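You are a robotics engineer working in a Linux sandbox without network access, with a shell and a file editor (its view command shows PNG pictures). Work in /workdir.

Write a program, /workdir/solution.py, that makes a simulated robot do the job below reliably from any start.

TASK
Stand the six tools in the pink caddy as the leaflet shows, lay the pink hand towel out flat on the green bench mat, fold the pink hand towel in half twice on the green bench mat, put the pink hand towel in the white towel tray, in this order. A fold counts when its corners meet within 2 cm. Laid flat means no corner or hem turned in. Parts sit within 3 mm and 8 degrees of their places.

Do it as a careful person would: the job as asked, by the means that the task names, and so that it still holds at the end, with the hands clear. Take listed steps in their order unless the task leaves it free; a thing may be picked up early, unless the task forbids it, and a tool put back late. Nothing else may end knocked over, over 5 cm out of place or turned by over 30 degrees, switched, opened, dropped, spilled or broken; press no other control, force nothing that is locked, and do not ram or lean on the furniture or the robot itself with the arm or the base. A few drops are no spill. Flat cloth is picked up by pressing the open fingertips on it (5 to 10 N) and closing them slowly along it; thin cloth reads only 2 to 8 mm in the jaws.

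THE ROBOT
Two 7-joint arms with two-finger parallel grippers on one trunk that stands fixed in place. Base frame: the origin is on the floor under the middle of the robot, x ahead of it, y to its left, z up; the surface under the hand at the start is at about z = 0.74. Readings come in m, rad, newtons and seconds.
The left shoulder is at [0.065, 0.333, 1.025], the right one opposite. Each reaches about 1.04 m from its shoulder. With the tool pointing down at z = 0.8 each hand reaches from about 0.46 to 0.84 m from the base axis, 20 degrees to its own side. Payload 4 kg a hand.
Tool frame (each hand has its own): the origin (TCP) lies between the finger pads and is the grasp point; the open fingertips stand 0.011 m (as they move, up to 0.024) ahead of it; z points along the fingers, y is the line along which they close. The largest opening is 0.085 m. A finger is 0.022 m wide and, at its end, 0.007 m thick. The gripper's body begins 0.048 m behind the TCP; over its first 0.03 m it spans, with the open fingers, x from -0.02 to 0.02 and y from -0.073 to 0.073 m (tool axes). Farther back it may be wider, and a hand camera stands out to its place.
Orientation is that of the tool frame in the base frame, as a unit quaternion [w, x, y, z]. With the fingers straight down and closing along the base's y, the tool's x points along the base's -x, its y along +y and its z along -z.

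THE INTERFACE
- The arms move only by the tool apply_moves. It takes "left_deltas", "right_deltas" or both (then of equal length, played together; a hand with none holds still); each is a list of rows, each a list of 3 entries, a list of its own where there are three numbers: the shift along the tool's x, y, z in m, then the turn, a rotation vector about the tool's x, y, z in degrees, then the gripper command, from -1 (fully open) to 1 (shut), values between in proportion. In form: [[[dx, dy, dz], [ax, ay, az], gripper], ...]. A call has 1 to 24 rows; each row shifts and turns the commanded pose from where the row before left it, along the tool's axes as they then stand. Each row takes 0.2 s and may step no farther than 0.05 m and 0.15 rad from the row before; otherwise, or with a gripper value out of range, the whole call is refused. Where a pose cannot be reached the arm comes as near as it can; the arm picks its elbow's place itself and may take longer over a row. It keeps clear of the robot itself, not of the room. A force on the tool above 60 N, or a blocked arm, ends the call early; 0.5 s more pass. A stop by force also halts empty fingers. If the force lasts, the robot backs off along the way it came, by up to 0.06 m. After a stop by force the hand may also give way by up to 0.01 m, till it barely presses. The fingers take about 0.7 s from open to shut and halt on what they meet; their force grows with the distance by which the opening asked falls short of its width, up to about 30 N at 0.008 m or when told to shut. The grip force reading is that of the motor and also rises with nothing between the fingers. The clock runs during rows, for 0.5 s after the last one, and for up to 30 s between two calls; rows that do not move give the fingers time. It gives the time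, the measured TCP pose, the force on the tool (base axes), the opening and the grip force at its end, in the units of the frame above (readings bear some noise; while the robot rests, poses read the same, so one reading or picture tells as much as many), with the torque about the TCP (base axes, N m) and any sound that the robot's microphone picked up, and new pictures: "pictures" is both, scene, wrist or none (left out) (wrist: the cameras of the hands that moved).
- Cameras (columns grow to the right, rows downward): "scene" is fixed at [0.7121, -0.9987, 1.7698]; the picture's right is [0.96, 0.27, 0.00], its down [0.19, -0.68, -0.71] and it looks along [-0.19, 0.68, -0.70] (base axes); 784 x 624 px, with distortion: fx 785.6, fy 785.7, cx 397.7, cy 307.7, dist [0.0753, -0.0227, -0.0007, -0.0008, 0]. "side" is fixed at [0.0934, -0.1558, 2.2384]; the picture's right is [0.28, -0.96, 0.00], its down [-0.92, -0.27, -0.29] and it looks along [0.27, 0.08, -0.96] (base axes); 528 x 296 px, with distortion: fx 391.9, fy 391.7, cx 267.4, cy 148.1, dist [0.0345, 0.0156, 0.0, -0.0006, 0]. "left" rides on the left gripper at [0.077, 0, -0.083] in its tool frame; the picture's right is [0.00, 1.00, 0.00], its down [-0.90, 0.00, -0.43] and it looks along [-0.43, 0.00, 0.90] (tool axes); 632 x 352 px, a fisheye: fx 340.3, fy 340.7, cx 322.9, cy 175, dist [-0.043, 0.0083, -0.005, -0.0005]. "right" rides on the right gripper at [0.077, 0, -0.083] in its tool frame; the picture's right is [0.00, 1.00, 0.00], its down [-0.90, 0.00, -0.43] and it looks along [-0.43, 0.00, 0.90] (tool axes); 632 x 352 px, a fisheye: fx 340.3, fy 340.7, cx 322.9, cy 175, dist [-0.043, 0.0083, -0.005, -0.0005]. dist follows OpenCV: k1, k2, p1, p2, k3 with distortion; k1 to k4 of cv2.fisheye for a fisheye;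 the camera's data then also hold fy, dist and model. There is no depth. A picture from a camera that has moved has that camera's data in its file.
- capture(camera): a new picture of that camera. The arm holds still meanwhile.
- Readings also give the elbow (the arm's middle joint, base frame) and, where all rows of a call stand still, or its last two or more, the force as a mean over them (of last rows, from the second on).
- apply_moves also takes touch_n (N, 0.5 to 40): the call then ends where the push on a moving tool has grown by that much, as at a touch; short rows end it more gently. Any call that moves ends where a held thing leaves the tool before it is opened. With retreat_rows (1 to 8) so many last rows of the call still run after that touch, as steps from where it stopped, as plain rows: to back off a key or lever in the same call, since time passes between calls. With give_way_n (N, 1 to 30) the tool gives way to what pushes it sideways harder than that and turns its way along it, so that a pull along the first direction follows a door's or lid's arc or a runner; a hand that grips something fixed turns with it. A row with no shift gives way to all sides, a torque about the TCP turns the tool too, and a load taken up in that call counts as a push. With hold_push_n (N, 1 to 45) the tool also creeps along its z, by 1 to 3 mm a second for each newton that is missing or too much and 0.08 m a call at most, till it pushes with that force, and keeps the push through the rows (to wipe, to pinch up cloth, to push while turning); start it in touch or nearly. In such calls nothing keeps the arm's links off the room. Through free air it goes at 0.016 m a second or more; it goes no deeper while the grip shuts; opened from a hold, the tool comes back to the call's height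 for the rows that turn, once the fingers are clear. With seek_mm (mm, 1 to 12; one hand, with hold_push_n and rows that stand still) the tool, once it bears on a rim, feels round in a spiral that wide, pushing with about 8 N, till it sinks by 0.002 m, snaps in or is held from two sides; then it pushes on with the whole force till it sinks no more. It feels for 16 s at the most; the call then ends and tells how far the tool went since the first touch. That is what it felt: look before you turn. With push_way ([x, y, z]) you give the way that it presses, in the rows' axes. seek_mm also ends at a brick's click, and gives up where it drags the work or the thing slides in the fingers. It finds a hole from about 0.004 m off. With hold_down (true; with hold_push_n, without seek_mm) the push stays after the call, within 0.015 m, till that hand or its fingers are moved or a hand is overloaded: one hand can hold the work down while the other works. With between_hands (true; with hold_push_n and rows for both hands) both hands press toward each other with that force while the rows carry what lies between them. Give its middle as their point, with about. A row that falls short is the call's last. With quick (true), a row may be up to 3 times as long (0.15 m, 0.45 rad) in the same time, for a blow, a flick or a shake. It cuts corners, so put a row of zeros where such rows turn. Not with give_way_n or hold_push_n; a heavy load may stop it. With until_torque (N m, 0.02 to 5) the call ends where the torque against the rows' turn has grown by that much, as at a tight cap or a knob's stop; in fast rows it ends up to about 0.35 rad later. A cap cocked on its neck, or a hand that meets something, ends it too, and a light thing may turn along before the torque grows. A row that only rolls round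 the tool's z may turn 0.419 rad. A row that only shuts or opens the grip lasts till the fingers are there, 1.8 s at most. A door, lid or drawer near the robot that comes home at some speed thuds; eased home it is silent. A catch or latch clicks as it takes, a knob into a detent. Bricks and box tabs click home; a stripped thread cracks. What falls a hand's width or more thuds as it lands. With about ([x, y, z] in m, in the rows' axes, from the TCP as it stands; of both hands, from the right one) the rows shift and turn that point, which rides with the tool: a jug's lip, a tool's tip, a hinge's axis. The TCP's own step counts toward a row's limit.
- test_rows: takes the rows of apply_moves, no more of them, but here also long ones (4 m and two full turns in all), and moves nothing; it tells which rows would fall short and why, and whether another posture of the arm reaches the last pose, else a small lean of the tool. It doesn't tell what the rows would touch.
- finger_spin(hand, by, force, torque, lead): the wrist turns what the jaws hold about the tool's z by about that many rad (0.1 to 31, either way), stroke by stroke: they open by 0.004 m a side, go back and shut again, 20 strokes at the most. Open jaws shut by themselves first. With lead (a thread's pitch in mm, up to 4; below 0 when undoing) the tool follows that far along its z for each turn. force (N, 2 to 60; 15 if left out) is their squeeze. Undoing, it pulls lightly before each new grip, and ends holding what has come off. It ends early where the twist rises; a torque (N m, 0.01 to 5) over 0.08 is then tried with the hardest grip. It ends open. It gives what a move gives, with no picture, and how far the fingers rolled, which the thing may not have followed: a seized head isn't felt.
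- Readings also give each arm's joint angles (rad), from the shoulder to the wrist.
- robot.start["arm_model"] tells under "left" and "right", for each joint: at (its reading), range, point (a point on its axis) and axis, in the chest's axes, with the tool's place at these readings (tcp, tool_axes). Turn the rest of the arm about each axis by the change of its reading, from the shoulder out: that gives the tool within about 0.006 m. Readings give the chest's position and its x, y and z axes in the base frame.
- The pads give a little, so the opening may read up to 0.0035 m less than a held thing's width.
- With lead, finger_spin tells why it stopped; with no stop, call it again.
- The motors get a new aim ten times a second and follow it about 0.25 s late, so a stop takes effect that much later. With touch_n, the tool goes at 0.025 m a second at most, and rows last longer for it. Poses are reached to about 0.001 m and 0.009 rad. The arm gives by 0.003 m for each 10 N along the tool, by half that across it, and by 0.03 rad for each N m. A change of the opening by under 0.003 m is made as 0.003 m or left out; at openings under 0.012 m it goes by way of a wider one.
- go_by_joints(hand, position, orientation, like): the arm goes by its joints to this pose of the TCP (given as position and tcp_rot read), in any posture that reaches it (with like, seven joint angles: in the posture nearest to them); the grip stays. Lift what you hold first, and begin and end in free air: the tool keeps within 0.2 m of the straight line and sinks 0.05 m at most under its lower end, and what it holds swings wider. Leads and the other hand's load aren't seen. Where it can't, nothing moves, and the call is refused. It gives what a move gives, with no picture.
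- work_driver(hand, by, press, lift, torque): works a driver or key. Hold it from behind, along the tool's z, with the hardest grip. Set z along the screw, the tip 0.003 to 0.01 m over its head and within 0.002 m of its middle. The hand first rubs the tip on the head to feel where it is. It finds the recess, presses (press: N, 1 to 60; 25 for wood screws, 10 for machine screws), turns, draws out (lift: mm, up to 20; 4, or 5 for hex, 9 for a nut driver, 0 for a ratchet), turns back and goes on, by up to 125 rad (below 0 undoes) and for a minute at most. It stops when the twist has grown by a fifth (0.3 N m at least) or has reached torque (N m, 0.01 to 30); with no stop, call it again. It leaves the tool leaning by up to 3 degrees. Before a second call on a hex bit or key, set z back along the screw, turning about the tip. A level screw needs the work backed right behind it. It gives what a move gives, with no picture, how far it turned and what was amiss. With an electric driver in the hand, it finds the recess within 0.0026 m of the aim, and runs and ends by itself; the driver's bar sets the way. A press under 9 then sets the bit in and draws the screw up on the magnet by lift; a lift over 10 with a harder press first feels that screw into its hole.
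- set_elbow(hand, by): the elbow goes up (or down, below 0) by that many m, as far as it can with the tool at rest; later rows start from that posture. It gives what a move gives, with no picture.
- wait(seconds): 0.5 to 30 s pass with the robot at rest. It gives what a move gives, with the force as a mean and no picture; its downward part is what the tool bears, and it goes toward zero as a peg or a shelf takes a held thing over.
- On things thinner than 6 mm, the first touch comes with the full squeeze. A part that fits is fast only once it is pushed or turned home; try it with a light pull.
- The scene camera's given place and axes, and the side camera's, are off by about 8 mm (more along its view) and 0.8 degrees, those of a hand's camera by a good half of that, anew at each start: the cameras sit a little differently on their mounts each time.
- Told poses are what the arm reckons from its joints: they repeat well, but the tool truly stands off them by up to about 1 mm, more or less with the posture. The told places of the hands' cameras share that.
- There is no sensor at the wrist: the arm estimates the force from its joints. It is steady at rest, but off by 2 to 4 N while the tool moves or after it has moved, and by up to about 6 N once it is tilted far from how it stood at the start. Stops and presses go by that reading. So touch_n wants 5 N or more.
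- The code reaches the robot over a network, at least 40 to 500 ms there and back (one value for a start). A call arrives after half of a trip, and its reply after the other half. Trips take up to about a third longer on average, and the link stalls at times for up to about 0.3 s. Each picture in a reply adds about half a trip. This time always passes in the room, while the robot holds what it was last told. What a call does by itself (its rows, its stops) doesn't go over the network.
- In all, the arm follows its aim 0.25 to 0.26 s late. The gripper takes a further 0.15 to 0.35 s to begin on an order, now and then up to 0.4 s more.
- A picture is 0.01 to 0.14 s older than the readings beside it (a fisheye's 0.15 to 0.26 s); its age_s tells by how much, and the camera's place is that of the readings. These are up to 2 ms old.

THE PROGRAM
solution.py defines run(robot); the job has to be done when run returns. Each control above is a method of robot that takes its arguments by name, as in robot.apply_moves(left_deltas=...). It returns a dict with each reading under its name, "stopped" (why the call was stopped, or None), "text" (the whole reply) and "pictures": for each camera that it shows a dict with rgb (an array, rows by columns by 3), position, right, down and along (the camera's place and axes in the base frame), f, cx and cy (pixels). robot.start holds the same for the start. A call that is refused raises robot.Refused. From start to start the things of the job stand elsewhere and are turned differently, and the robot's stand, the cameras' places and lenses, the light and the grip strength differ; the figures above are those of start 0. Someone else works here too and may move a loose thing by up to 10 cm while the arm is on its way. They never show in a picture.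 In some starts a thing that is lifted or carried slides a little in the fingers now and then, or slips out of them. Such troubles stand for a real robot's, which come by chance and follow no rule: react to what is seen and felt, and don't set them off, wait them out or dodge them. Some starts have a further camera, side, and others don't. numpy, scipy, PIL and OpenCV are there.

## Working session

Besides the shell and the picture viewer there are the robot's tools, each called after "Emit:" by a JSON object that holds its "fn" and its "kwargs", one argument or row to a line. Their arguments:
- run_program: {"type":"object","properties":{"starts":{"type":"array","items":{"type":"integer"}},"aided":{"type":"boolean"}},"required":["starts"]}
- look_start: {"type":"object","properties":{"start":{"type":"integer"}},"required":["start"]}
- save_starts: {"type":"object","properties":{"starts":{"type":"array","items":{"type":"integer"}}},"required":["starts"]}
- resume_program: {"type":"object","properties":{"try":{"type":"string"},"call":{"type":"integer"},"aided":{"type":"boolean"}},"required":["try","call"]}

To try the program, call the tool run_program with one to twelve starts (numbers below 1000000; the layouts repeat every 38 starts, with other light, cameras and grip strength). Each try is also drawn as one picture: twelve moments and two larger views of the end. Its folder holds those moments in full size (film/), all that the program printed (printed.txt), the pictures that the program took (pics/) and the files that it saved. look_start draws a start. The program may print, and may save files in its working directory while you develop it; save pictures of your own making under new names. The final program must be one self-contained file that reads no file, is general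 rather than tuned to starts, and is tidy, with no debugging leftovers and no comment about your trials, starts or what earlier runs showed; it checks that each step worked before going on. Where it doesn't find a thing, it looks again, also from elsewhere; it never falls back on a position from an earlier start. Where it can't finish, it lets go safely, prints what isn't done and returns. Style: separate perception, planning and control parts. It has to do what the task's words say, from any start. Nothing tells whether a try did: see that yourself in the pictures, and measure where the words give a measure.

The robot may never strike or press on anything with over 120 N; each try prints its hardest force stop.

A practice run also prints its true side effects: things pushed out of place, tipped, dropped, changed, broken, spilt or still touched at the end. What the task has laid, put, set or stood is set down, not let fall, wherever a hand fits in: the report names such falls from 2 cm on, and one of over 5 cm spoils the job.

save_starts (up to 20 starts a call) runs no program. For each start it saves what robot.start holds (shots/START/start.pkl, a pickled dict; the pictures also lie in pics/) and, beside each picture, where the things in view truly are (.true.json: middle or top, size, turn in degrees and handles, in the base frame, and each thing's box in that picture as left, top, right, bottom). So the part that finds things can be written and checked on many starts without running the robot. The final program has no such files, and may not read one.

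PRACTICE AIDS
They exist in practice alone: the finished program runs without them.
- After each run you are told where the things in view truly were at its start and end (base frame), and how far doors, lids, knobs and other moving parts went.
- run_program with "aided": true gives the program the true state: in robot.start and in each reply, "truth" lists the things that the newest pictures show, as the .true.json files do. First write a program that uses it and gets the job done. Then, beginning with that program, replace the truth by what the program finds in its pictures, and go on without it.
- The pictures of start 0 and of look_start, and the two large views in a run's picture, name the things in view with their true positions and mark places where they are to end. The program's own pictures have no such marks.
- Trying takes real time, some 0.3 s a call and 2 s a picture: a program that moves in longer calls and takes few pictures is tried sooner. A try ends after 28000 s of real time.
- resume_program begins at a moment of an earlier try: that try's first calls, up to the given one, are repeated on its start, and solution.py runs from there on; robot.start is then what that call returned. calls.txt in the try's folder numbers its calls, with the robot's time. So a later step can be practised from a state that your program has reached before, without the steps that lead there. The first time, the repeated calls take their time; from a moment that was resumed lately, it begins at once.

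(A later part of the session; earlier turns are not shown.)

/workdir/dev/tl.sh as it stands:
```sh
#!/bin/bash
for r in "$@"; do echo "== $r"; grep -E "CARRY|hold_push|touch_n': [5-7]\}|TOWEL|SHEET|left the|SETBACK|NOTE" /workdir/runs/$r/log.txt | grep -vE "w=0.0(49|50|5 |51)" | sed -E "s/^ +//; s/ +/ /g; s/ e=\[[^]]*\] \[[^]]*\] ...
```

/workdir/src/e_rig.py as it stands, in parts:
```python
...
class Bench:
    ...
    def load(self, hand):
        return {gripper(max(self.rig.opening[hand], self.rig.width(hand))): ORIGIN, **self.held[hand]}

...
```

Emit:
{"fn": "run_program", "kwargs": {
  "starts": [1,17,5,7,39,55,43,45],
  "aided": true
}}

```text
start 1: the program ran to its end; ended at 310 s after 106 calls; force stops 0; side effects: none; picture: runs/013_start1/film.png
truly, at the start (base frame, m): manicure caddy middle [0.704, 0.212, 0.76], turned -62.0 degrees; almond oil bottle middle [0.503, 0.072, 0.78], turned 151.0 degrees; shine block middle [0.565, 0.293, 0.785], turned -59.0 degrees; glass nail file middle [0.508, 0.148, 0.806], turned -90.0 degrees; dusting brush middle [0.449, 0.173, 0.789], turned 29.0 degrees; corrector pen middle [0.509, 0.23, 0.8], turned -90.0 degrees; balm stick middle [0.508, 0.27, 0.781], turned -90.0 degrees; pink hand towel middle [0.581, -0.135, 0.756], its own corners [[0.567, -0.107, 0.743], [0.521, -0.209, 0.743], [0.729, -0.183, 0.743], [0.679, 0.009, 0.745]], 47% lying open; green bench mat top [0.638, -0.12, 0.74], turned -90.0 degrees; towel tray top [0.624, -0.375, 0.744], turned -110.0 degrees; left manicure caddy parts board middle [0.508, 0.21, 0.752], turned -90.0 degrees; white towel tray middle [0.624, -0.375, 0.755], turned -110.0 degrees
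truly, at the end (base frame, m): manicure caddy middle [0.71, 0.217, 0.76], turned -58.0 degrees; almond oil bottle middle [0.503, 0.072, 0.78], turned 151.0 degrees; shine block middle [0.565, 0.293, 0.785], turned -59.0 degrees; glass nail file middle [0.508, 0.148, 0.806], turned -90.0 degrees; dusting brush middle [0.449, 0.173, 0.789], turned 29.0 degrees; corrector pen middle [0.509, 0.23, 0.8], turned -90.0 degrees; balm stick middle [0.508, 0.27, 0.781], turned -90.0 degrees; pink hand towel middle [0.658, -0.077, 0.744], its own corners [[0.483, 0.036, 0.75], [0.475, -0.207, 0.743], [0.833, -0.216, 0.744], [0.833, 0.062, 0.746]], 97% lying open; green bench mat top [0.638, -0.12, 0.74], turned -90.0 degrees; towel tray top [0.624, -0.375, 0.744], turned -110.0 degrees; left manicure caddy parts board middle [0.508, 0.21, 0.752], turned -90.0 degrees; white towel tray middle [0.624, -0.375, 0.755], turned -110.0 degrees
Not done: the towel does not lie flat.

start 17: the program ran to its end; ended at 294 s after 105 calls; force stops 0; side effects: none; picture: runs/013_start17/film.png
truly, at the start (base frame, m): manicure caddy middle [0.709, 0.288, 0.76], turned -148.0 degrees; almond oil bottle middle [0.525, 0.283, 0.784], turned -87.0 degrees; shine block middle [0.472, 0.274, 0.785], turned -87.0 degrees; glass nail file middle [0.527, 0.242, 0.806], turned -87.0 degrees; dusting brush middle [0.45, 0.396, 0.789], turned -116.0 degrees; corrector pen middle [0.525, 0.324, 0.8], turned -87.0 degrees; balm stick middle [0.521, 0.364, 0.781], turned -87.0 degrees; pink hand towel middle [0.581, -0.04, 0.758], its own corners [[0.574, -0.004, 0.743], [0.513, -0.114, 0.743], [0.7, -0.161, 0.743], [0.706, 0.076, 0.745]], 45% lying open; green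 bench mat top [0.638, -0.02, 0.74], turned -90.0 degrees; towel tray top [0.589, -0.331, 0.744], turned -103.0 degrees; left manicure caddy parts board middle [0.524, 0.304, 0.752], turned -87.0 degrees; white towel tray middle [0.589, -0.331, 0.755], turned -103.0 degrees
truly, at the end (base frame, m): manicure caddy middle [0.709, 0.288, 0.76], turned -148.0 degrees; almond oil bottle middle [0.525, 0.283, 0.784], turned -87.0 degrees; shine block middle [0.472, 0.274, 0.785], turned -87.0 degrees; glass nail file middle [0.527, 0.242, 0.806], turned -87.0 degrees; dusting brush middle [0.45, 0.396, 0.789], turned -116.0 degrees; corrector pen middle [0.525, 0.324, 0.8], turned -87.0 degrees; balm stick middle [0.521, 0.364, 0.781], turned -87.0 degrees; pink hand towel middle [0.644, -0.022, 0.743], its own corners [[0.465, 0.117, 0.744], [0.464, -0.161, 0.744], [0.823, -0.161, 0.743], [0.822, 0.118, 0.748]], 100% lying open; green bench mat top [0.638, -0.02, 0.74], turned -90.0 degrees; towel tray top [0.589, -0.331, 0.744], turned -103.0 degrees; left manicure caddy parts board middle [0.524, 0.304, 0.752], turned -87.0 degrees; white towel tray middle [0.589, -0.331, 0.755], turned -103.0 degrees
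Not done: the towel does not lie flat.

start 5: the program ran to its end; ended at 284 s after 106 calls; force stops 0; side effects: none; picture: runs/013_start5/film.png
truly, at the start (base frame, m): manicure caddy middle [0.732, 0.298, 0.76], turned 70.0 degrees; almond oil bottle middle [0.576, 0.391, 0.78], turned -121.0 degrees; shine block middle [0.502, 0.172, 0.785], turned -177.0 degrees; glass nail file middle [0.571, 0.16, 0.806], turned -92.0 degrees; dusting brush middle [0.578, 0.325, 0.793], turned -92.0 degrees; corrector pen middle [0.576, 0.242, 0.8], turned -92.0 degrees; balm stick middle [0.576, 0.282, 0.781], turned -92.0 degrees; pink hand towel middle [0.614, -0.074, 0.759], its own corners [[0.59, -0.046, 0.743], [0.582, -0.171, 0.743], [0.776, -0.061, 0.743], [0.604, 0.065, 0.765]], 38% lying open; green bench mat top [0.688, -0.07, 0.74], turned -90.0 degrees; towel tray top [0.65, -0.36, 0.744], turned -91.0 degrees; left manicure caddy parts board middle [0.574, 0.222, 0.752], turned -92.0 degrees
truly, at the end (base frame, m): manicure caddy middle [0.732, 0.298, 0.76], turned 70.0 degrees; almond oil bottle middle [0.576, 0.391, 0.78], turned -121.0 degrees; shine block middle [0.502, 0.172, 0.785], turned -177.0 degrees; glass nail file middle [0.571, 0.16, 0.806], turned -92.0 degrees; dusting brush middle [0.578, 0.325, 0.793], turned -92.0 degrees; corrector pen middle [0.576, 0.242, 0.8], turned -92.0 degrees; balm stick middle [0.576, 0.282, 0.781], turned -92.0 degrees; pink hand towel middle [0.695, -0.073, 0.744], its own corners [[0.518, 0.053, 0.746], [0.518, -0.21, 0.744], [0.874, -0.208, 0.743], [0.816, 0.061, 0.743]], 96% lying open; green bench mat top [0.688, -0.07, 0.74], turned -90.0 degrees; towel tray top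 [0.65, -0.36, 0.744], turned -91.0 degrees; white towel tray middle [0.65, -0.36, 0.755], turned -91.0 degrees; left manicure caddy parts board middle [0.574, 0.222, 0.752], turned -92.0 degrees
Not done: the towel does not lie flat.

start 7: the program ran to its end; ended at 311 s after 106 calls; force stops 0; side effects: none; picture: runs/013_start7/film.png
truly, at the start (base frame, m): manicure caddy middle [0.675, 0.449, 0.76], turned -104.0 degrees; almond oil bottle middle [0.449, 0.415, 0.78], turned -90.0 degrees; shine block middle [0.452, 0.342, 0.785], turned 103.0 degrees; glass nail file middle [0.508, 0.348, 0.806], turned -90.0 degrees; dusting brush middle [0.56, 0.452, 0.789], turned 18.0 degrees; corrector pen middle [0.509, 0.43, 0.8], turned -90.0 degrees; balm stick middle [0.508, 0.47, 0.781], turned -90.0 degrees; pink hand towel middle [0.617, 0.053, 0.758], its own corners [[0.597, 0.086, 0.743], [0.569, -0.037, 0.743], [0.775, 0.042, 0.743], [0.624, 0.177, 0.746]], 36% lying open; green bench mat top [0.638, 0.08, 0.74], turned -90.0 degrees; towel tray top [0.659, -0.255, 0.744], turned -98.0 degrees; left manicure caddy parts board middle [0.508, 0.41, 0.752], turned -90.0 degrees
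truly, at the end (base frame, m): manicure caddy middle [0.675, 0.449, 0.76], turned -104.0 degrees; almond oil bottle middle [0.449, 0.415, 0.78], turned -90.0 degrees; shine block middle [0.452, 0.342, 0.785], turned 103.0 degrees; glass nail file middle [0.508, 0.348, 0.806], turned -90.0 degrees; dusting brush middle [0.56, 0.452, 0.789], turned 18.0 degrees; corrector pen middle [0.509, 0.43, 0.8], turned -90.0 degrees; balm stick middle [0.508, 0.47, 0.781], turned -90.0 degrees; pink hand towel middle [0.646, 0.078, 0.743], its own corners [[0.466, 0.217, 0.745], [0.466, -0.06, 0.744], [0.825, -0.063, 0.743], [0.822, 0.215, 0.746]], 100% lying open; green bench mat top [0.638, 0.08, 0.74], turned -90.0 degrees; towel tray top [0.659, -0.255, 0.744], turned -98.0 degrees; left manicure caddy parts board middle [0.508, 0.41, 0.752], turned -90.0 degrees; white towel tray middle [0.659, -0.255, 0.755], turned -98.0 degrees
Not done: the towel does not lie flat.

start 39: the program ran to its end; ended at 319 s after 106 calls; force stops 0; side effects: none; picture: runs/013_start39/film.png
truly, at the start (base frame, m): manicure caddy middle [0.704, 0.212, 0.76], turned -62.0 degrees; almond oil bottle middle [0.503, 0.072, 0.78], turned 151.0 degrees; shine block middle [0.565, 0.293, 0.785], turned -59.0 degrees; glass nail file middle [0.508, 0.148, 0.806], turned -90.0 degrees; dusting brush middle [0.449, 0.173, 0.789], turned 29.0 degrees; corrector pen middle [0.509, 0.23, 0.8], turned -90.0 degrees; balm stick middle [0.508, 0.27, 0.781], turned -90.0 degrees; pink hand towel middle [0.581, -0.135, 0.756], its own corners [[0.567, -0.107, 0.743], [0.521, -0.209, 0.743], [0.729, -0.183, 0.743], [0.679, 0.009, 0.745]], 47% lying open; green bench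 mat top [0.638, -0.12, 0.74], turned -90.0 degrees; towel tray top [0.624, -0.375, 0.744], turned -110.0 degrees; left manicure caddy parts board middle [0.508, 0.21, 0.752], turned -90.0 degrees; white towel tray middle [0.624, -0.375, 0.755], turned -110.0 degrees
truly, at the end (base frame, m): manicure caddy middle [0.704, 0.212, 0.76], turned -62.0 degrees; almond oil bottle middle [0.503, 0.072, 0.78], turned 151.0 degrees; shine block middle [0.565, 0.293, 0.785], turned -59.0 degrees; glass nail file middle [0.508, 0.148, 0.806], turned -90.0 degrees; dusting brush middle [0.449, 0.173, 0.789], turned 29.0 degrees; corrector pen middle [0.509, 0.23, 0.8], turned -90.0 degrees; balm stick middle [0.508, 0.27, 0.781], turned -90.0 degrees; pink hand towel middle [0.661, -0.109, 0.744], its own corners [[0.497, 0.041, 0.744], [0.48, -0.231, 0.743], [0.783, -0.205, 0.743], [0.849, 0.01, 0.748]], 98% lying open; green bench mat top [0.638, -0.12, 0.74], turned -90.0 degrees; towel tray top [0.624, -0.375, 0.744], turned -110.0 degrees; manicure caddy leaflet middle [0.99, -0.135, 0.873], turned -88.0 degrees; white towel tray middle [0.624, -0.375, 0.755], turned -110.0 degrees; left manicure caddy parts board middle [0.508, 0.21, 0.752], turned -90.0 degrees
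Not done: the towel does not lie flat.

start 55: the program ran to its end; ended at 288 s after 105 calls; force stops 0; side effects: none; picture: runs/013_start55/film.png
truly, at the start (base frame, m): manicure caddy middle [0.709, 0.288, 0.76], turned -148.0 degrees; almond oil bottle middle [0.525, 0.283, 0.784], turned -87.0 degrees; shine block middle [0.472, 0.274, 0.785], turned -87.0 degrees; glass nail file middle [0.527, 0.242, 0.806], turned -87.0 degrees; dusting brush middle [0.45, 0.396, 0.789], turned -116.0 degrees; corrector pen middle [0.525, 0.324, 0.8], turned -87.0 degrees; balm stick middle [0.521, 0.364, 0.781], turned -87.0 degrees; pink hand towel middle [0.581, -0.04, 0.758], its own corners [[0.574, -0.004, 0.743], [0.513, -0.114, 0.743], [0.7, -0.161, 0.743], [0.706, 0.076, 0.745]], 45% lying open; green bench mat top [0.638, -0.02, 0.74], turned -90.0 degrees; towel tray top [0.589, -0.331, 0.744], turned -103.0 degrees; white towel tray middle [0.589, -0.331, 0.755], turned -103.0 degrees; left manicure caddy parts board middle [0.524, 0.304, 0.752], turned -87.0 degrees
truly, at the end (base frame, m): manicure caddy middle [0.709, 0.288, 0.76], turned -148.0 degrees; almond oil bottle middle [0.525, 0.283, 0.784], turned -87.0 degrees; shine block middle [0.472, 0.274, 0.785], turned -87.0 degrees; glass nail file middle [0.527, 0.242, 0.806], turned -87.0 degrees; dusting brush middle [0.45, 0.396, 0.789], turned -116.0 degrees; corrector pen middle [0.525, 0.324, 0.8], turned -87.0 degrees; balm stick middle [0.521, 0.364, 0.781], turned -87.0 degrees; pink hand towel middle [0.641, -0.024, 0.743], its own corners [[0.461, 0.114, 0.744], [0.461, -0.163, 0.744], [0.818, -0.164, 0.743], [0.819, 0.115, 0.747]], 100% lying open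; green bench mat top [0.638, -0.02, 0.74], turned -90.0 degrees; towel tray top [0.589, -0.331, 0.744], turned -103.0 degrees; left manicure caddy parts board middle [0.524, 0.304, 0.752], turned -87.0 degrees; white towel tray middle [0.589, -0.331, 0.755], turned -103.0 degrees
Not done: the towel does not lie flat.

start 43: the program ran to its end; ended at 279 s after 109 calls; force stops 0; side effects: none; picture: runs/013_start43/film.png
truly, at the start (base frame, m): manicure caddy middle [0.731, 0.299, 0.76], turned 70.0 degrees; almond oil bottle middle [0.576, 0.391, 0.78], turned -121.0 degrees; shine block middle [0.502, 0.172, 0.785], turned -177.0 degrees; glass nail file middle [0.571, 0.16, 0.806], turned -92.0 degrees; dusting brush middle [0.578, 0.325, 0.793], turned -92.0 degrees; corrector pen middle [0.576, 0.242, 0.8], turned -92.0 degrees; balm stick middle [0.576, 0.282, 0.781], turned -92.0 degrees; pink hand towel middle [0.614, -0.074, 0.759], its own corners [[0.59, -0.046, 0.743], [0.582, -0.171, 0.743], [0.776, -0.06, 0.743], [0.604, 0.065, 0.765]], 38% lying open; green bench mat top [0.688, -0.07, 0.74], turned -90.0 degrees; towel tray top [0.65, -0.36, 0.744], turned -91.0 degrees; left manicure caddy parts board middle [0.574, 0.222, 0.752], turned -92.0 degrees; white towel tray middle [0.65, -0.36, 0.755], turned -91.0 degrees
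truly, at the end (base frame, m): manicure caddy middle [0.731, 0.299, 0.76], turned 70.0 degrees; almond oil bottle middle [0.576, 0.391, 0.78], turned -121.0 degrees; shine block middle [0.502, 0.172, 0.785], turned -177.0 degrees; glass nail file middle [0.571, 0.16, 0.806], turned -92.0 degrees; dusting brush middle [0.578, 0.325, 0.793], turned -92.0 degrees; corrector pen middle [0.576, 0.242, 0.8], turned -92.0 degrees; balm stick middle [0.576, 0.282, 0.781], turned -92.0 degrees; pink hand towel middle [0.711, -0.086, 0.744], its own corners [[0.56, 0.071, 0.746], [0.514, -0.192, 0.744], [0.866, -0.249, 0.743], [0.826, 0.02, 0.743]], 94% lying open; green bench mat top [0.688, -0.07, 0.74], turned -90.0 degrees; towel tray top [0.65, -0.36, 0.744], turned -91.0 degrees; left manicure caddy parts board middle [0.574, 0.222, 0.752], turned -92.0 degrees; white towel tray middle [0.65, -0.36, 0.755], turned -91.0 degrees
Not done: the towel does not lie flat.

start 45: the program ran to its end; ended at 270 s after 106 calls; force stops 0; side effects: none; picture: runs/013_start45/film.png
truly, at the start (base frame, m): manicure caddy middle [0.676, 0.448, 0.76], turned -104.0 degrees; almond oil bottle middle [0.449, 0.415, 0.78], turned -90.0 degrees; shine block middle [0.452, 0.341, 0.785], turned 103.0 degrees; glass nail file middle [0.508, 0.348, 0.806], turned -90.0 degrees; dusting brush middle [0.56, 0.452, 0.789], turned 18.0 degrees; corrector pen middle [0.509, 0.43, 0.8], turned -90.0 degrees; balm stick middle [0.508, 0.47, 0.781], turned -90.0 degrees; pink hand towel middle [0.617, 0.053, 0.758], its own corners [[0.597, 0.086, 0.743], [0.569, -0.037, 0.743], [0.775, 0.041, 0.743], [0.624, 0.177, 0.746]], 36% lying open; green bench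 mat top [0.638, 0.08, 0.74], turned -90.0 degrees; towel tray top [0.659, -0.255, 0.744], turned -98.0 degrees; left manicure caddy parts board middle [0.508, 0.41, 0.752], turned -90.0 degrees
truly, at the end (base frame, m): manicure caddy middle [0.676, 0.448, 0.76], turned -104.0 degrees; almond oil bottle middle [0.449, 0.415, 0.78], turned -90.0 degrees; shine block middle [0.452, 0.341, 0.785], turned 103.0 degrees; glass nail file middle [0.508, 0.348, 0.806], turned -90.0 degrees; dusting brush middle [0.56, 0.452, 0.789], turned 18.0 degrees; corrector pen middle [0.509, 0.43, 0.8], turned -90.0 degrees; balm stick middle [0.508, 0.47, 0.781], turned -90.0 degrees; pink hand towel middle [0.643, 0.075, 0.743], its own corners [[0.462, 0.214, 0.744], [0.463, -0.064, 0.744], [0.821, -0.063, 0.743], [0.819, 0.212, 0.746]], 100% lying open; green bench mat top [0.638, 0.08, 0.74], turned -90.0 degrees; towel tray top [0.659, -0.255, 0.744], turned -98.0 degrees; left manicure caddy parts board middle [0.508, 0.41, 0.752], turned -90.0 degrees; white towel tray middle [0.659, -0.255, 0.755], turned -98.0 degrees
Not done: the towel does not lie flat.
```

```bash
cd /workdir; grep -h NOTE runs/013_*/log.txt; tail -qn1 runs/013_*/log.txt | cut -c1-30; python3 dev/tw.py 013_start1 013_start17 013_start5 013_start7; cp view/v.png view/v1.png; python3 dev/tw.py 013_start39 013_start55 013_start43 013_start45
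```

```text
   0.0     0 NOTE variant 0 /workdir/runs/013_start1
   0.0     0 NOTE variant 0 /workdir/runs/013_start17
   0.0     0 NOTE variant 1 /workdir/runs/013_start39
   0.0     0 NOTE variant 1 /workdir/runs/013_start43
   0.0     0 NOTE variant 1 /workdir/runs/013_start45
   0.0     0 NOTE variant 0 /workdir/runs/013_start5
   0.0     0 NOTE variant 1 /workdir/runs/013_start55
   0.0     0 NOTE variant 0 /workdir/runs/013_start7
 309.3   757 SETBACK the towel
 294.4   733 SETBACK the towel
 318.5   779 SETBACK the towel
 279.3   657 SETBACK the towel
 269.8   668 SETBACK the towel
 284.4   765 SETBACK the towel
 288.1   694 SETBACK the towel
 310.8   770 SETBACK the towel
```

View /workdir/view/v1.png

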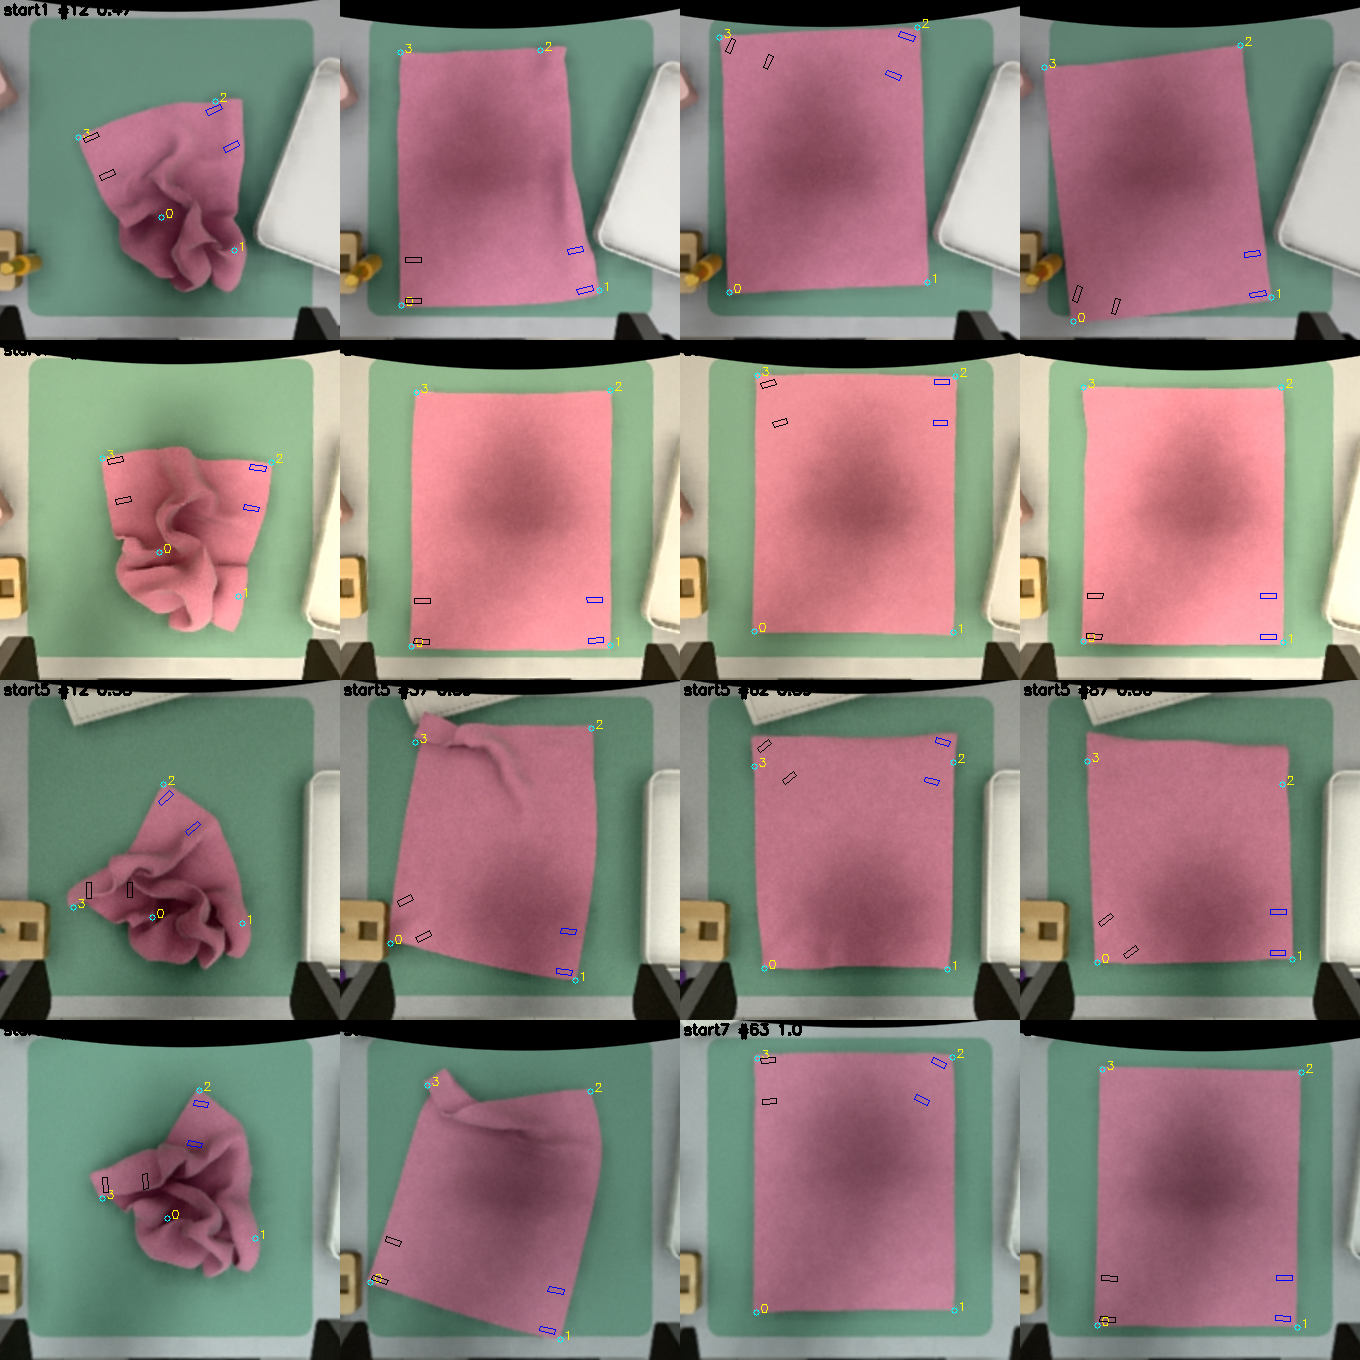

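View /workdir/view/v.png

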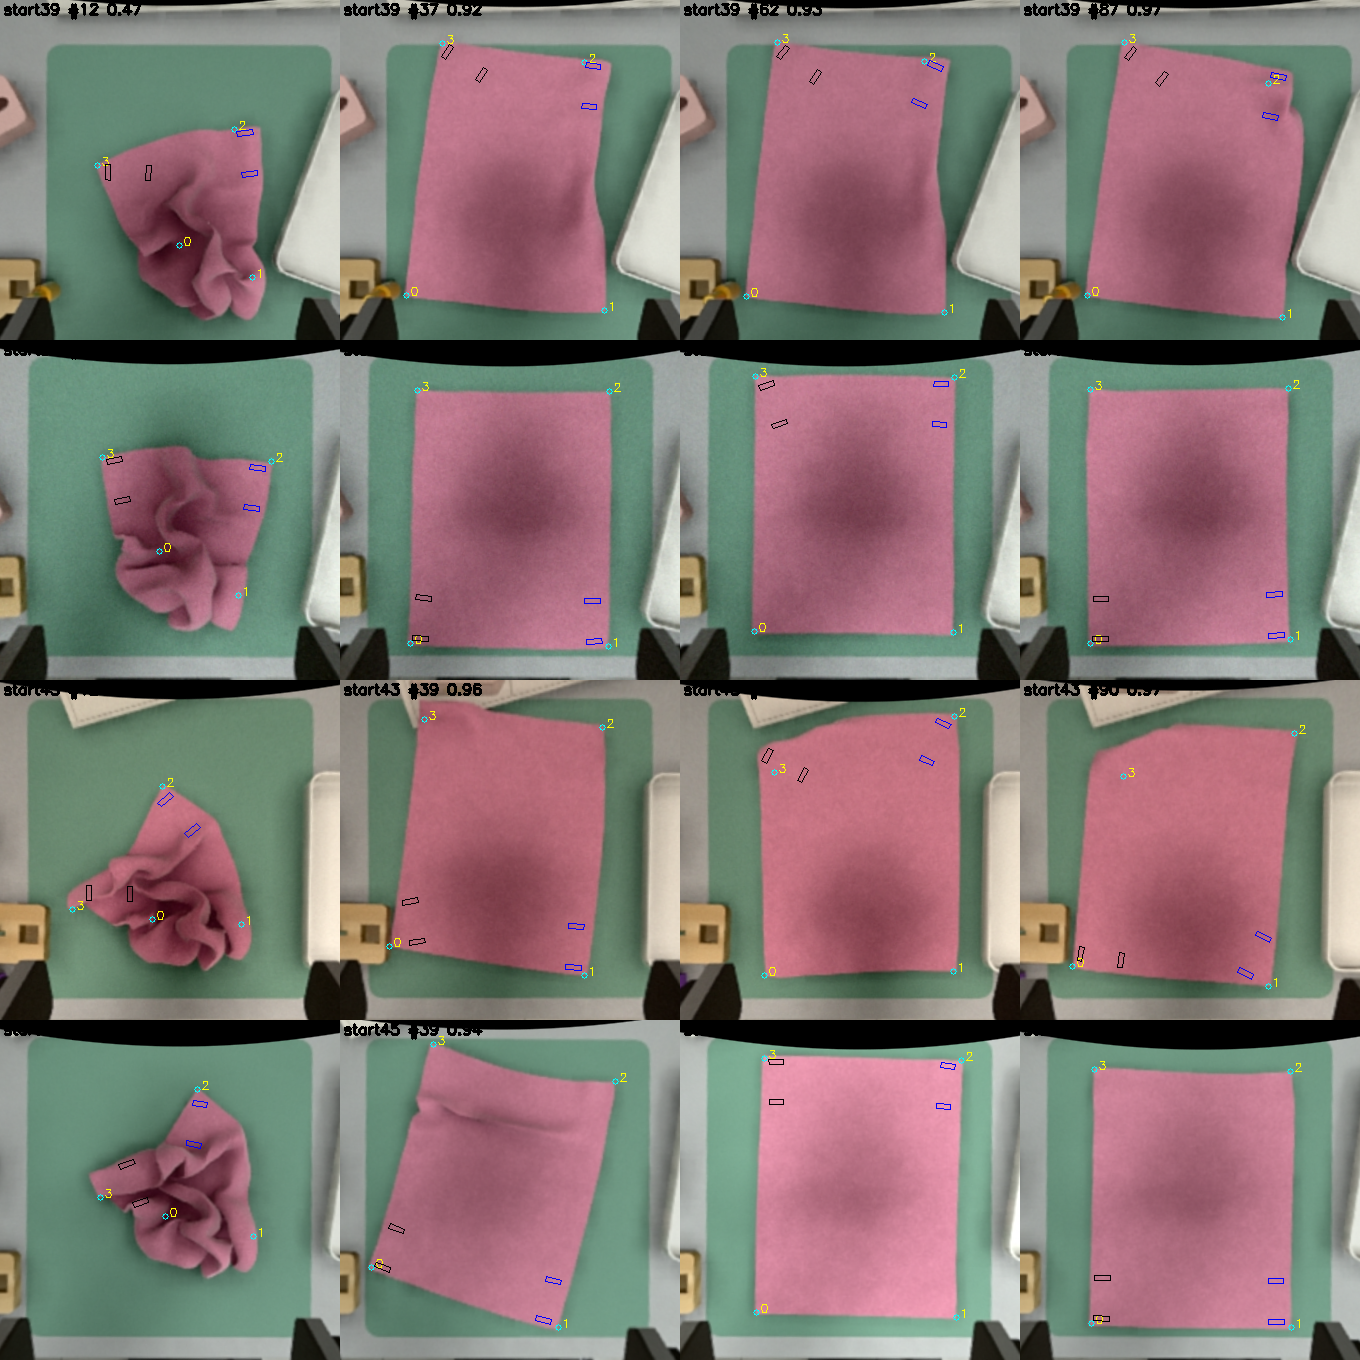

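```bash
cd /workdir && python3 - <<'E'
import json,glob
for s in range(28):
    T={}
    for f in glob.glob(f'shots/{s}/pics/*.true.json'):
        T.update({x['name']:x for x in json.load(open(f))['things']})
    m=T['green bench mat']['top']; l=T.get('manicure caddy leaflet')
    print(s,m[:2], l and ([round(l['centre'][k]-m[k],3) for k in range(3)], l['size'], l['yaw'], l.get('tilt')))
E
dev/tl.sh 013_start1 | tail -42; grep -h " mat " runs/013*/log.txt
```

```text
0 [0.488, -0.07] None
1 [0.638, -0.12] None
2 [0.638, -0.02] None
3 [0.638, -0.12] None
4 [0.538, 0.03] None
5 [0.688, -0.07] None
6 [0.638, -0.12] None
7 [0.638, 0.08] None
8 [0.538, -0.02] None
9 [0.638, 0.08] None
10 [0.538, -0.02] None
11 [0.588, -0.07] None
12 [0.538, 0.18] None
13 [0.588, -0.07] None
14 [0.538, -0.02] None
15 [0.688, -0.07] None
16 [0.588, 0.03] None
17 [0.638, -0.02] None
18 [0.638, -0.07] None
19 [0.588, -0.07] None
20 [0.438, -0.12] ([0.35, 0.0, 0.133], [0.42, 0.193, 0.265], -72.0, 0)
21 [0.588, 0.03] None
22 [0.638, -0.07] None
23 [0.488, 0.13] None
24 [0.538, -0.12] ([0.337, 0.083, 0.133], [0.42, 0.193, 0.265], -74.0, 0)
25 [0.538, -0.02] None
26 [0.488, -0.07] ([0.343, 0.01, 0.133], [0.42, 0.193, 0.265], -91.0, 0)
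27 [0.488, 0.03] None
== 013_start1
NOTE variant 0 /workdir/runs/013_start1
TOWEL look [[567,-107,743],[521,-209,743],[729,-183,743],[679,9,745]] sides [112,210,198,161] open 0.47 top .803
SHEET sides [145. 273. 239. 219.] dent 13.7 blunt [14. 10. 8. 15.] area .463
CARRY left [ .652 -.020 .763] yaw 113 cost 0.0 right [ .691 -.193 .763] yaw 116 cost 1.0 way 3 end [ .726 -.076] drag 0.08
#21 apply 5 HP | l [.767] F=[-1.2,0.2,8.3] w=.004 gf=26.1 | r [.771] F=[-1.8,-1.3,8.0] w=.007 gf=28.3 
#24 apply 9 {'touch_n': 5} | l [1.0837] F=[0.0,-2.5,0.1] w=.004 gf=44.1 | r [1.082] F=[-1.4,3.4,0.7] w=.007 gf=26.0 STOP4 (left hand): 
TOWEL laid [[420,31,743],[441,-247,743],[744,-179,743],[738,26,743]] sides [279,311,205,318] open 0.82 top 0.77
#28 apply 4 {'touch_n': 7} | l [.771] F=[-1.4,-1.0,1.2] w=.004 gf=44.4 | r [.772] F=[-0.6,0.6,5.0] w=.006 gf=25.9 STOP4 (left hand): 
#29 apply 9 HP | l [.764] F=[-1.2,0.5,5.6] w=.055 gf=0.3 | r [.767] F=[-2.7,0.3,5.0] w=.055 gf=0.4 
#30 apply 5 HP | l [.763] F=[-3.4,-1.0,6.7] w=.055 gf=0.8 | r [.767] F=[-2.8,0.1,5.3] w=.055 gf=1.2 
TOWEL look [[444,33,743],[464,-245,743],[801,-162,743],[798,34,747]] sides [279,347,196,354] open 0.9 top .766
SHEET sides [269. 355. 226. 352.] dent 9.2 blunt [4. 8. 1. 4.] area .905
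CARRY left [.478 .016 .763] yaw -90 cost 0.0 right [ .492 -.217 .763] yaw -77 cost 0.0 way 183 end [ .546 -.085] drag 0.08
#46 apply 5 HP | l [.767] F=[0.3,-0.9,7.2] w=.004 gf=43.5 | r [.768] F=[0.0,-0.6,9.3] w=.004 gf=27.3 
#49 apply 2 {'touch_n': 5} | l [1.0758] F=[0.5,0.7,0.5] w=.004 gf=44.4 | r [1.0767] F=[-0.2,2.9,2.6] w=.004 gf=26.2 
TOWEL laid [[525,51,745],[539,-227,743],[855,-211,743],[839,65,748]] sides [278,316,277,314] open 0.91 top .769
#53 apply 4 {'touch_n': 7} | l [.770] F=[0.5,-2.1,0.0] w=.004 gf=43.0 | r [.770] F=[-0.5,2.9,2.4] w=.004 gf=43.3 STOP4 (right hand): 
#54 apply 9 HP | l [.763] F=[2.0,0.7,4.3] w=.055 gf=0.4 | r [.765] F=[0.8,-0.1,3.0] w=.055 gf=0.3 
#55 apply 5 HP | l [.763] F=[2.6,-0.3,3.5] w=.055 gf=0.8 | r [.764] F=[1.1,0.3,5.9] w=.055 gf=1.0 
TOWEL look [[462,49,744],[476,-228,743],[832,-214,743],[819,63,748]] sides [277,356,277,357] open 1.0 top .748
SHEET sides [279. 357. 274. 358.] dent 3.1 blunt [3. 2. 5. 1.] area 1.026
CARRY left [.787 .025 .766] yaw 157 cost 4.5 right [ .791 -.193 .765] yaw 71 cost 1.6 way 3 end [ .726 -.076] drag 0.08
#71 apply 5 HP | l [.768] F=[1.2,-1.7,8.7] w=.004 gf=44.1 | r [.770] F=[-0.8,1.9,8.8] w=.004 gf=43.5 
#74 apply 5 {'touch_n': 5} | l [1.0827] F=[-0.4,-4.4,-0.7] w=.004 gf=43.4 | r [1.0814] F=[-1.6,5.6,1.2] w=.004 gf=44.1 STOP3 (left hand): 
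TOWEL laid [[403,43,745],[438,-234,743],[743,-196,743],[731,52,743]] sides [279,307,248,328] open 0.93 top .764
#78 apply 4 {'touch_n': 7} | l [.770] F=[0.2,-2.2,2.4] w=.004 gf=43.7 | r [.771] F=[-2.1,2.3,3.2] w=.004 gf=43.6 STOP4 (right hand): 
#79 apply 9 HP | l [.765] F=[-3.5,-3.9,5.9] w=.054 gf=0.0 | r [.765] F=[-3.5,0.6,4.2] w=.055 gf=0.3 
#80 apply 5 HP | l [.765] F=[-0.6,-2.6,3.4] w=.055 gf=0.1 | r [.764] F=[-3.0,0.9,6.5] w=.055 gf=1.6 
TOWEL look [[421,44,745],[454,-233,743],[808,-190,744],[777,84,746]] sides [279,357,276,358] open 1.0 top .747
SHEET sides [278. 356. 277. 355.] dent 4.5 blunt [3. 3. 1. 2.] area 1.025
CARRY left [.450 .011 .763] yaw 162 cost 3.2 right [ .487 -.210 .763] yaw -82 cost 0.0 way 183 end [ .546 -.085] drag 0.08
#96 apply 5 HP | l [.767] F=[-0.2,-3.8,8.3] w=.004 gf=43.7 | r [.768] F=[-1.1,2.6,8.0] w=.004 gf=43.6 
#99 apply 4 {'touch_n': 5} | l [1.0735] F=[-0.1,-1.8,0.4] w=.004 gf=44.1 | r [1.075] F=[-2.2,2.0,2.3] w=.004 gf=44.2 STOP4 (right hand): 
TOWEL laid [[517,47,756],[538,-202,743],[859,-200,744],[850,78,747]] sides [250,321,278,335] open 0.9 top .767
#103 apply 4 {'touch_n': 7} | l [.769] F=[0.4,-1.8,1.6] w=.004 gf=43.6 | r [.769] F=[-1.6,1.4,3.7] w=.004 gf=44.0 STOP4 (right hand): 
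#104 apply 9 HP | l [.763] F=[0.9,2.3,5.2] w=.055 gf=1.1 | r [.765] F=[0.3,-0.3,3.2] w=.055 gf=0.3 
#105 apply 5 HP | l [0.51,-.002,.763] F=[3.1,0.8,5.0] w=.056 gf=1.1 | r [.764] F=[1.4,0.7,5.6] w=.055 gf=0.7 
SETBACK the towel does not lie flat
   0.0     1 mat [ 0.64 -0.12  0.74] yaw 0.0 z [0. 0. 1.]
   0.0     1 mat [ 0.635 -0.02   0.74 ] yaw 0.0 z [0. 0. 1.]
   0.0     0 mat [ 0.675 -0.095  0.74 ] yaw 0.0 z [0. 0. 1.]
   0.0     0 mat [ 0.685 -0.06   0.74 ] yaw 0.0 z [0. 0. 1.]
   0.0     1 mat [0.635 0.075 0.74 ] yaw 0.0 z [0. 0. 1.]
   0.0     1 mat [ 0.685 -0.07   0.74 ] yaw 0.0 z [0. 0. 1.]
   0.0     0 mat [0.645 0.    0.74 ] yaw 0.0 z [0. 0. 1.]
   0.0     1 mat [0.64  0.075 0.74 ] yaw 0.0 z [0. 0. 1.]
```

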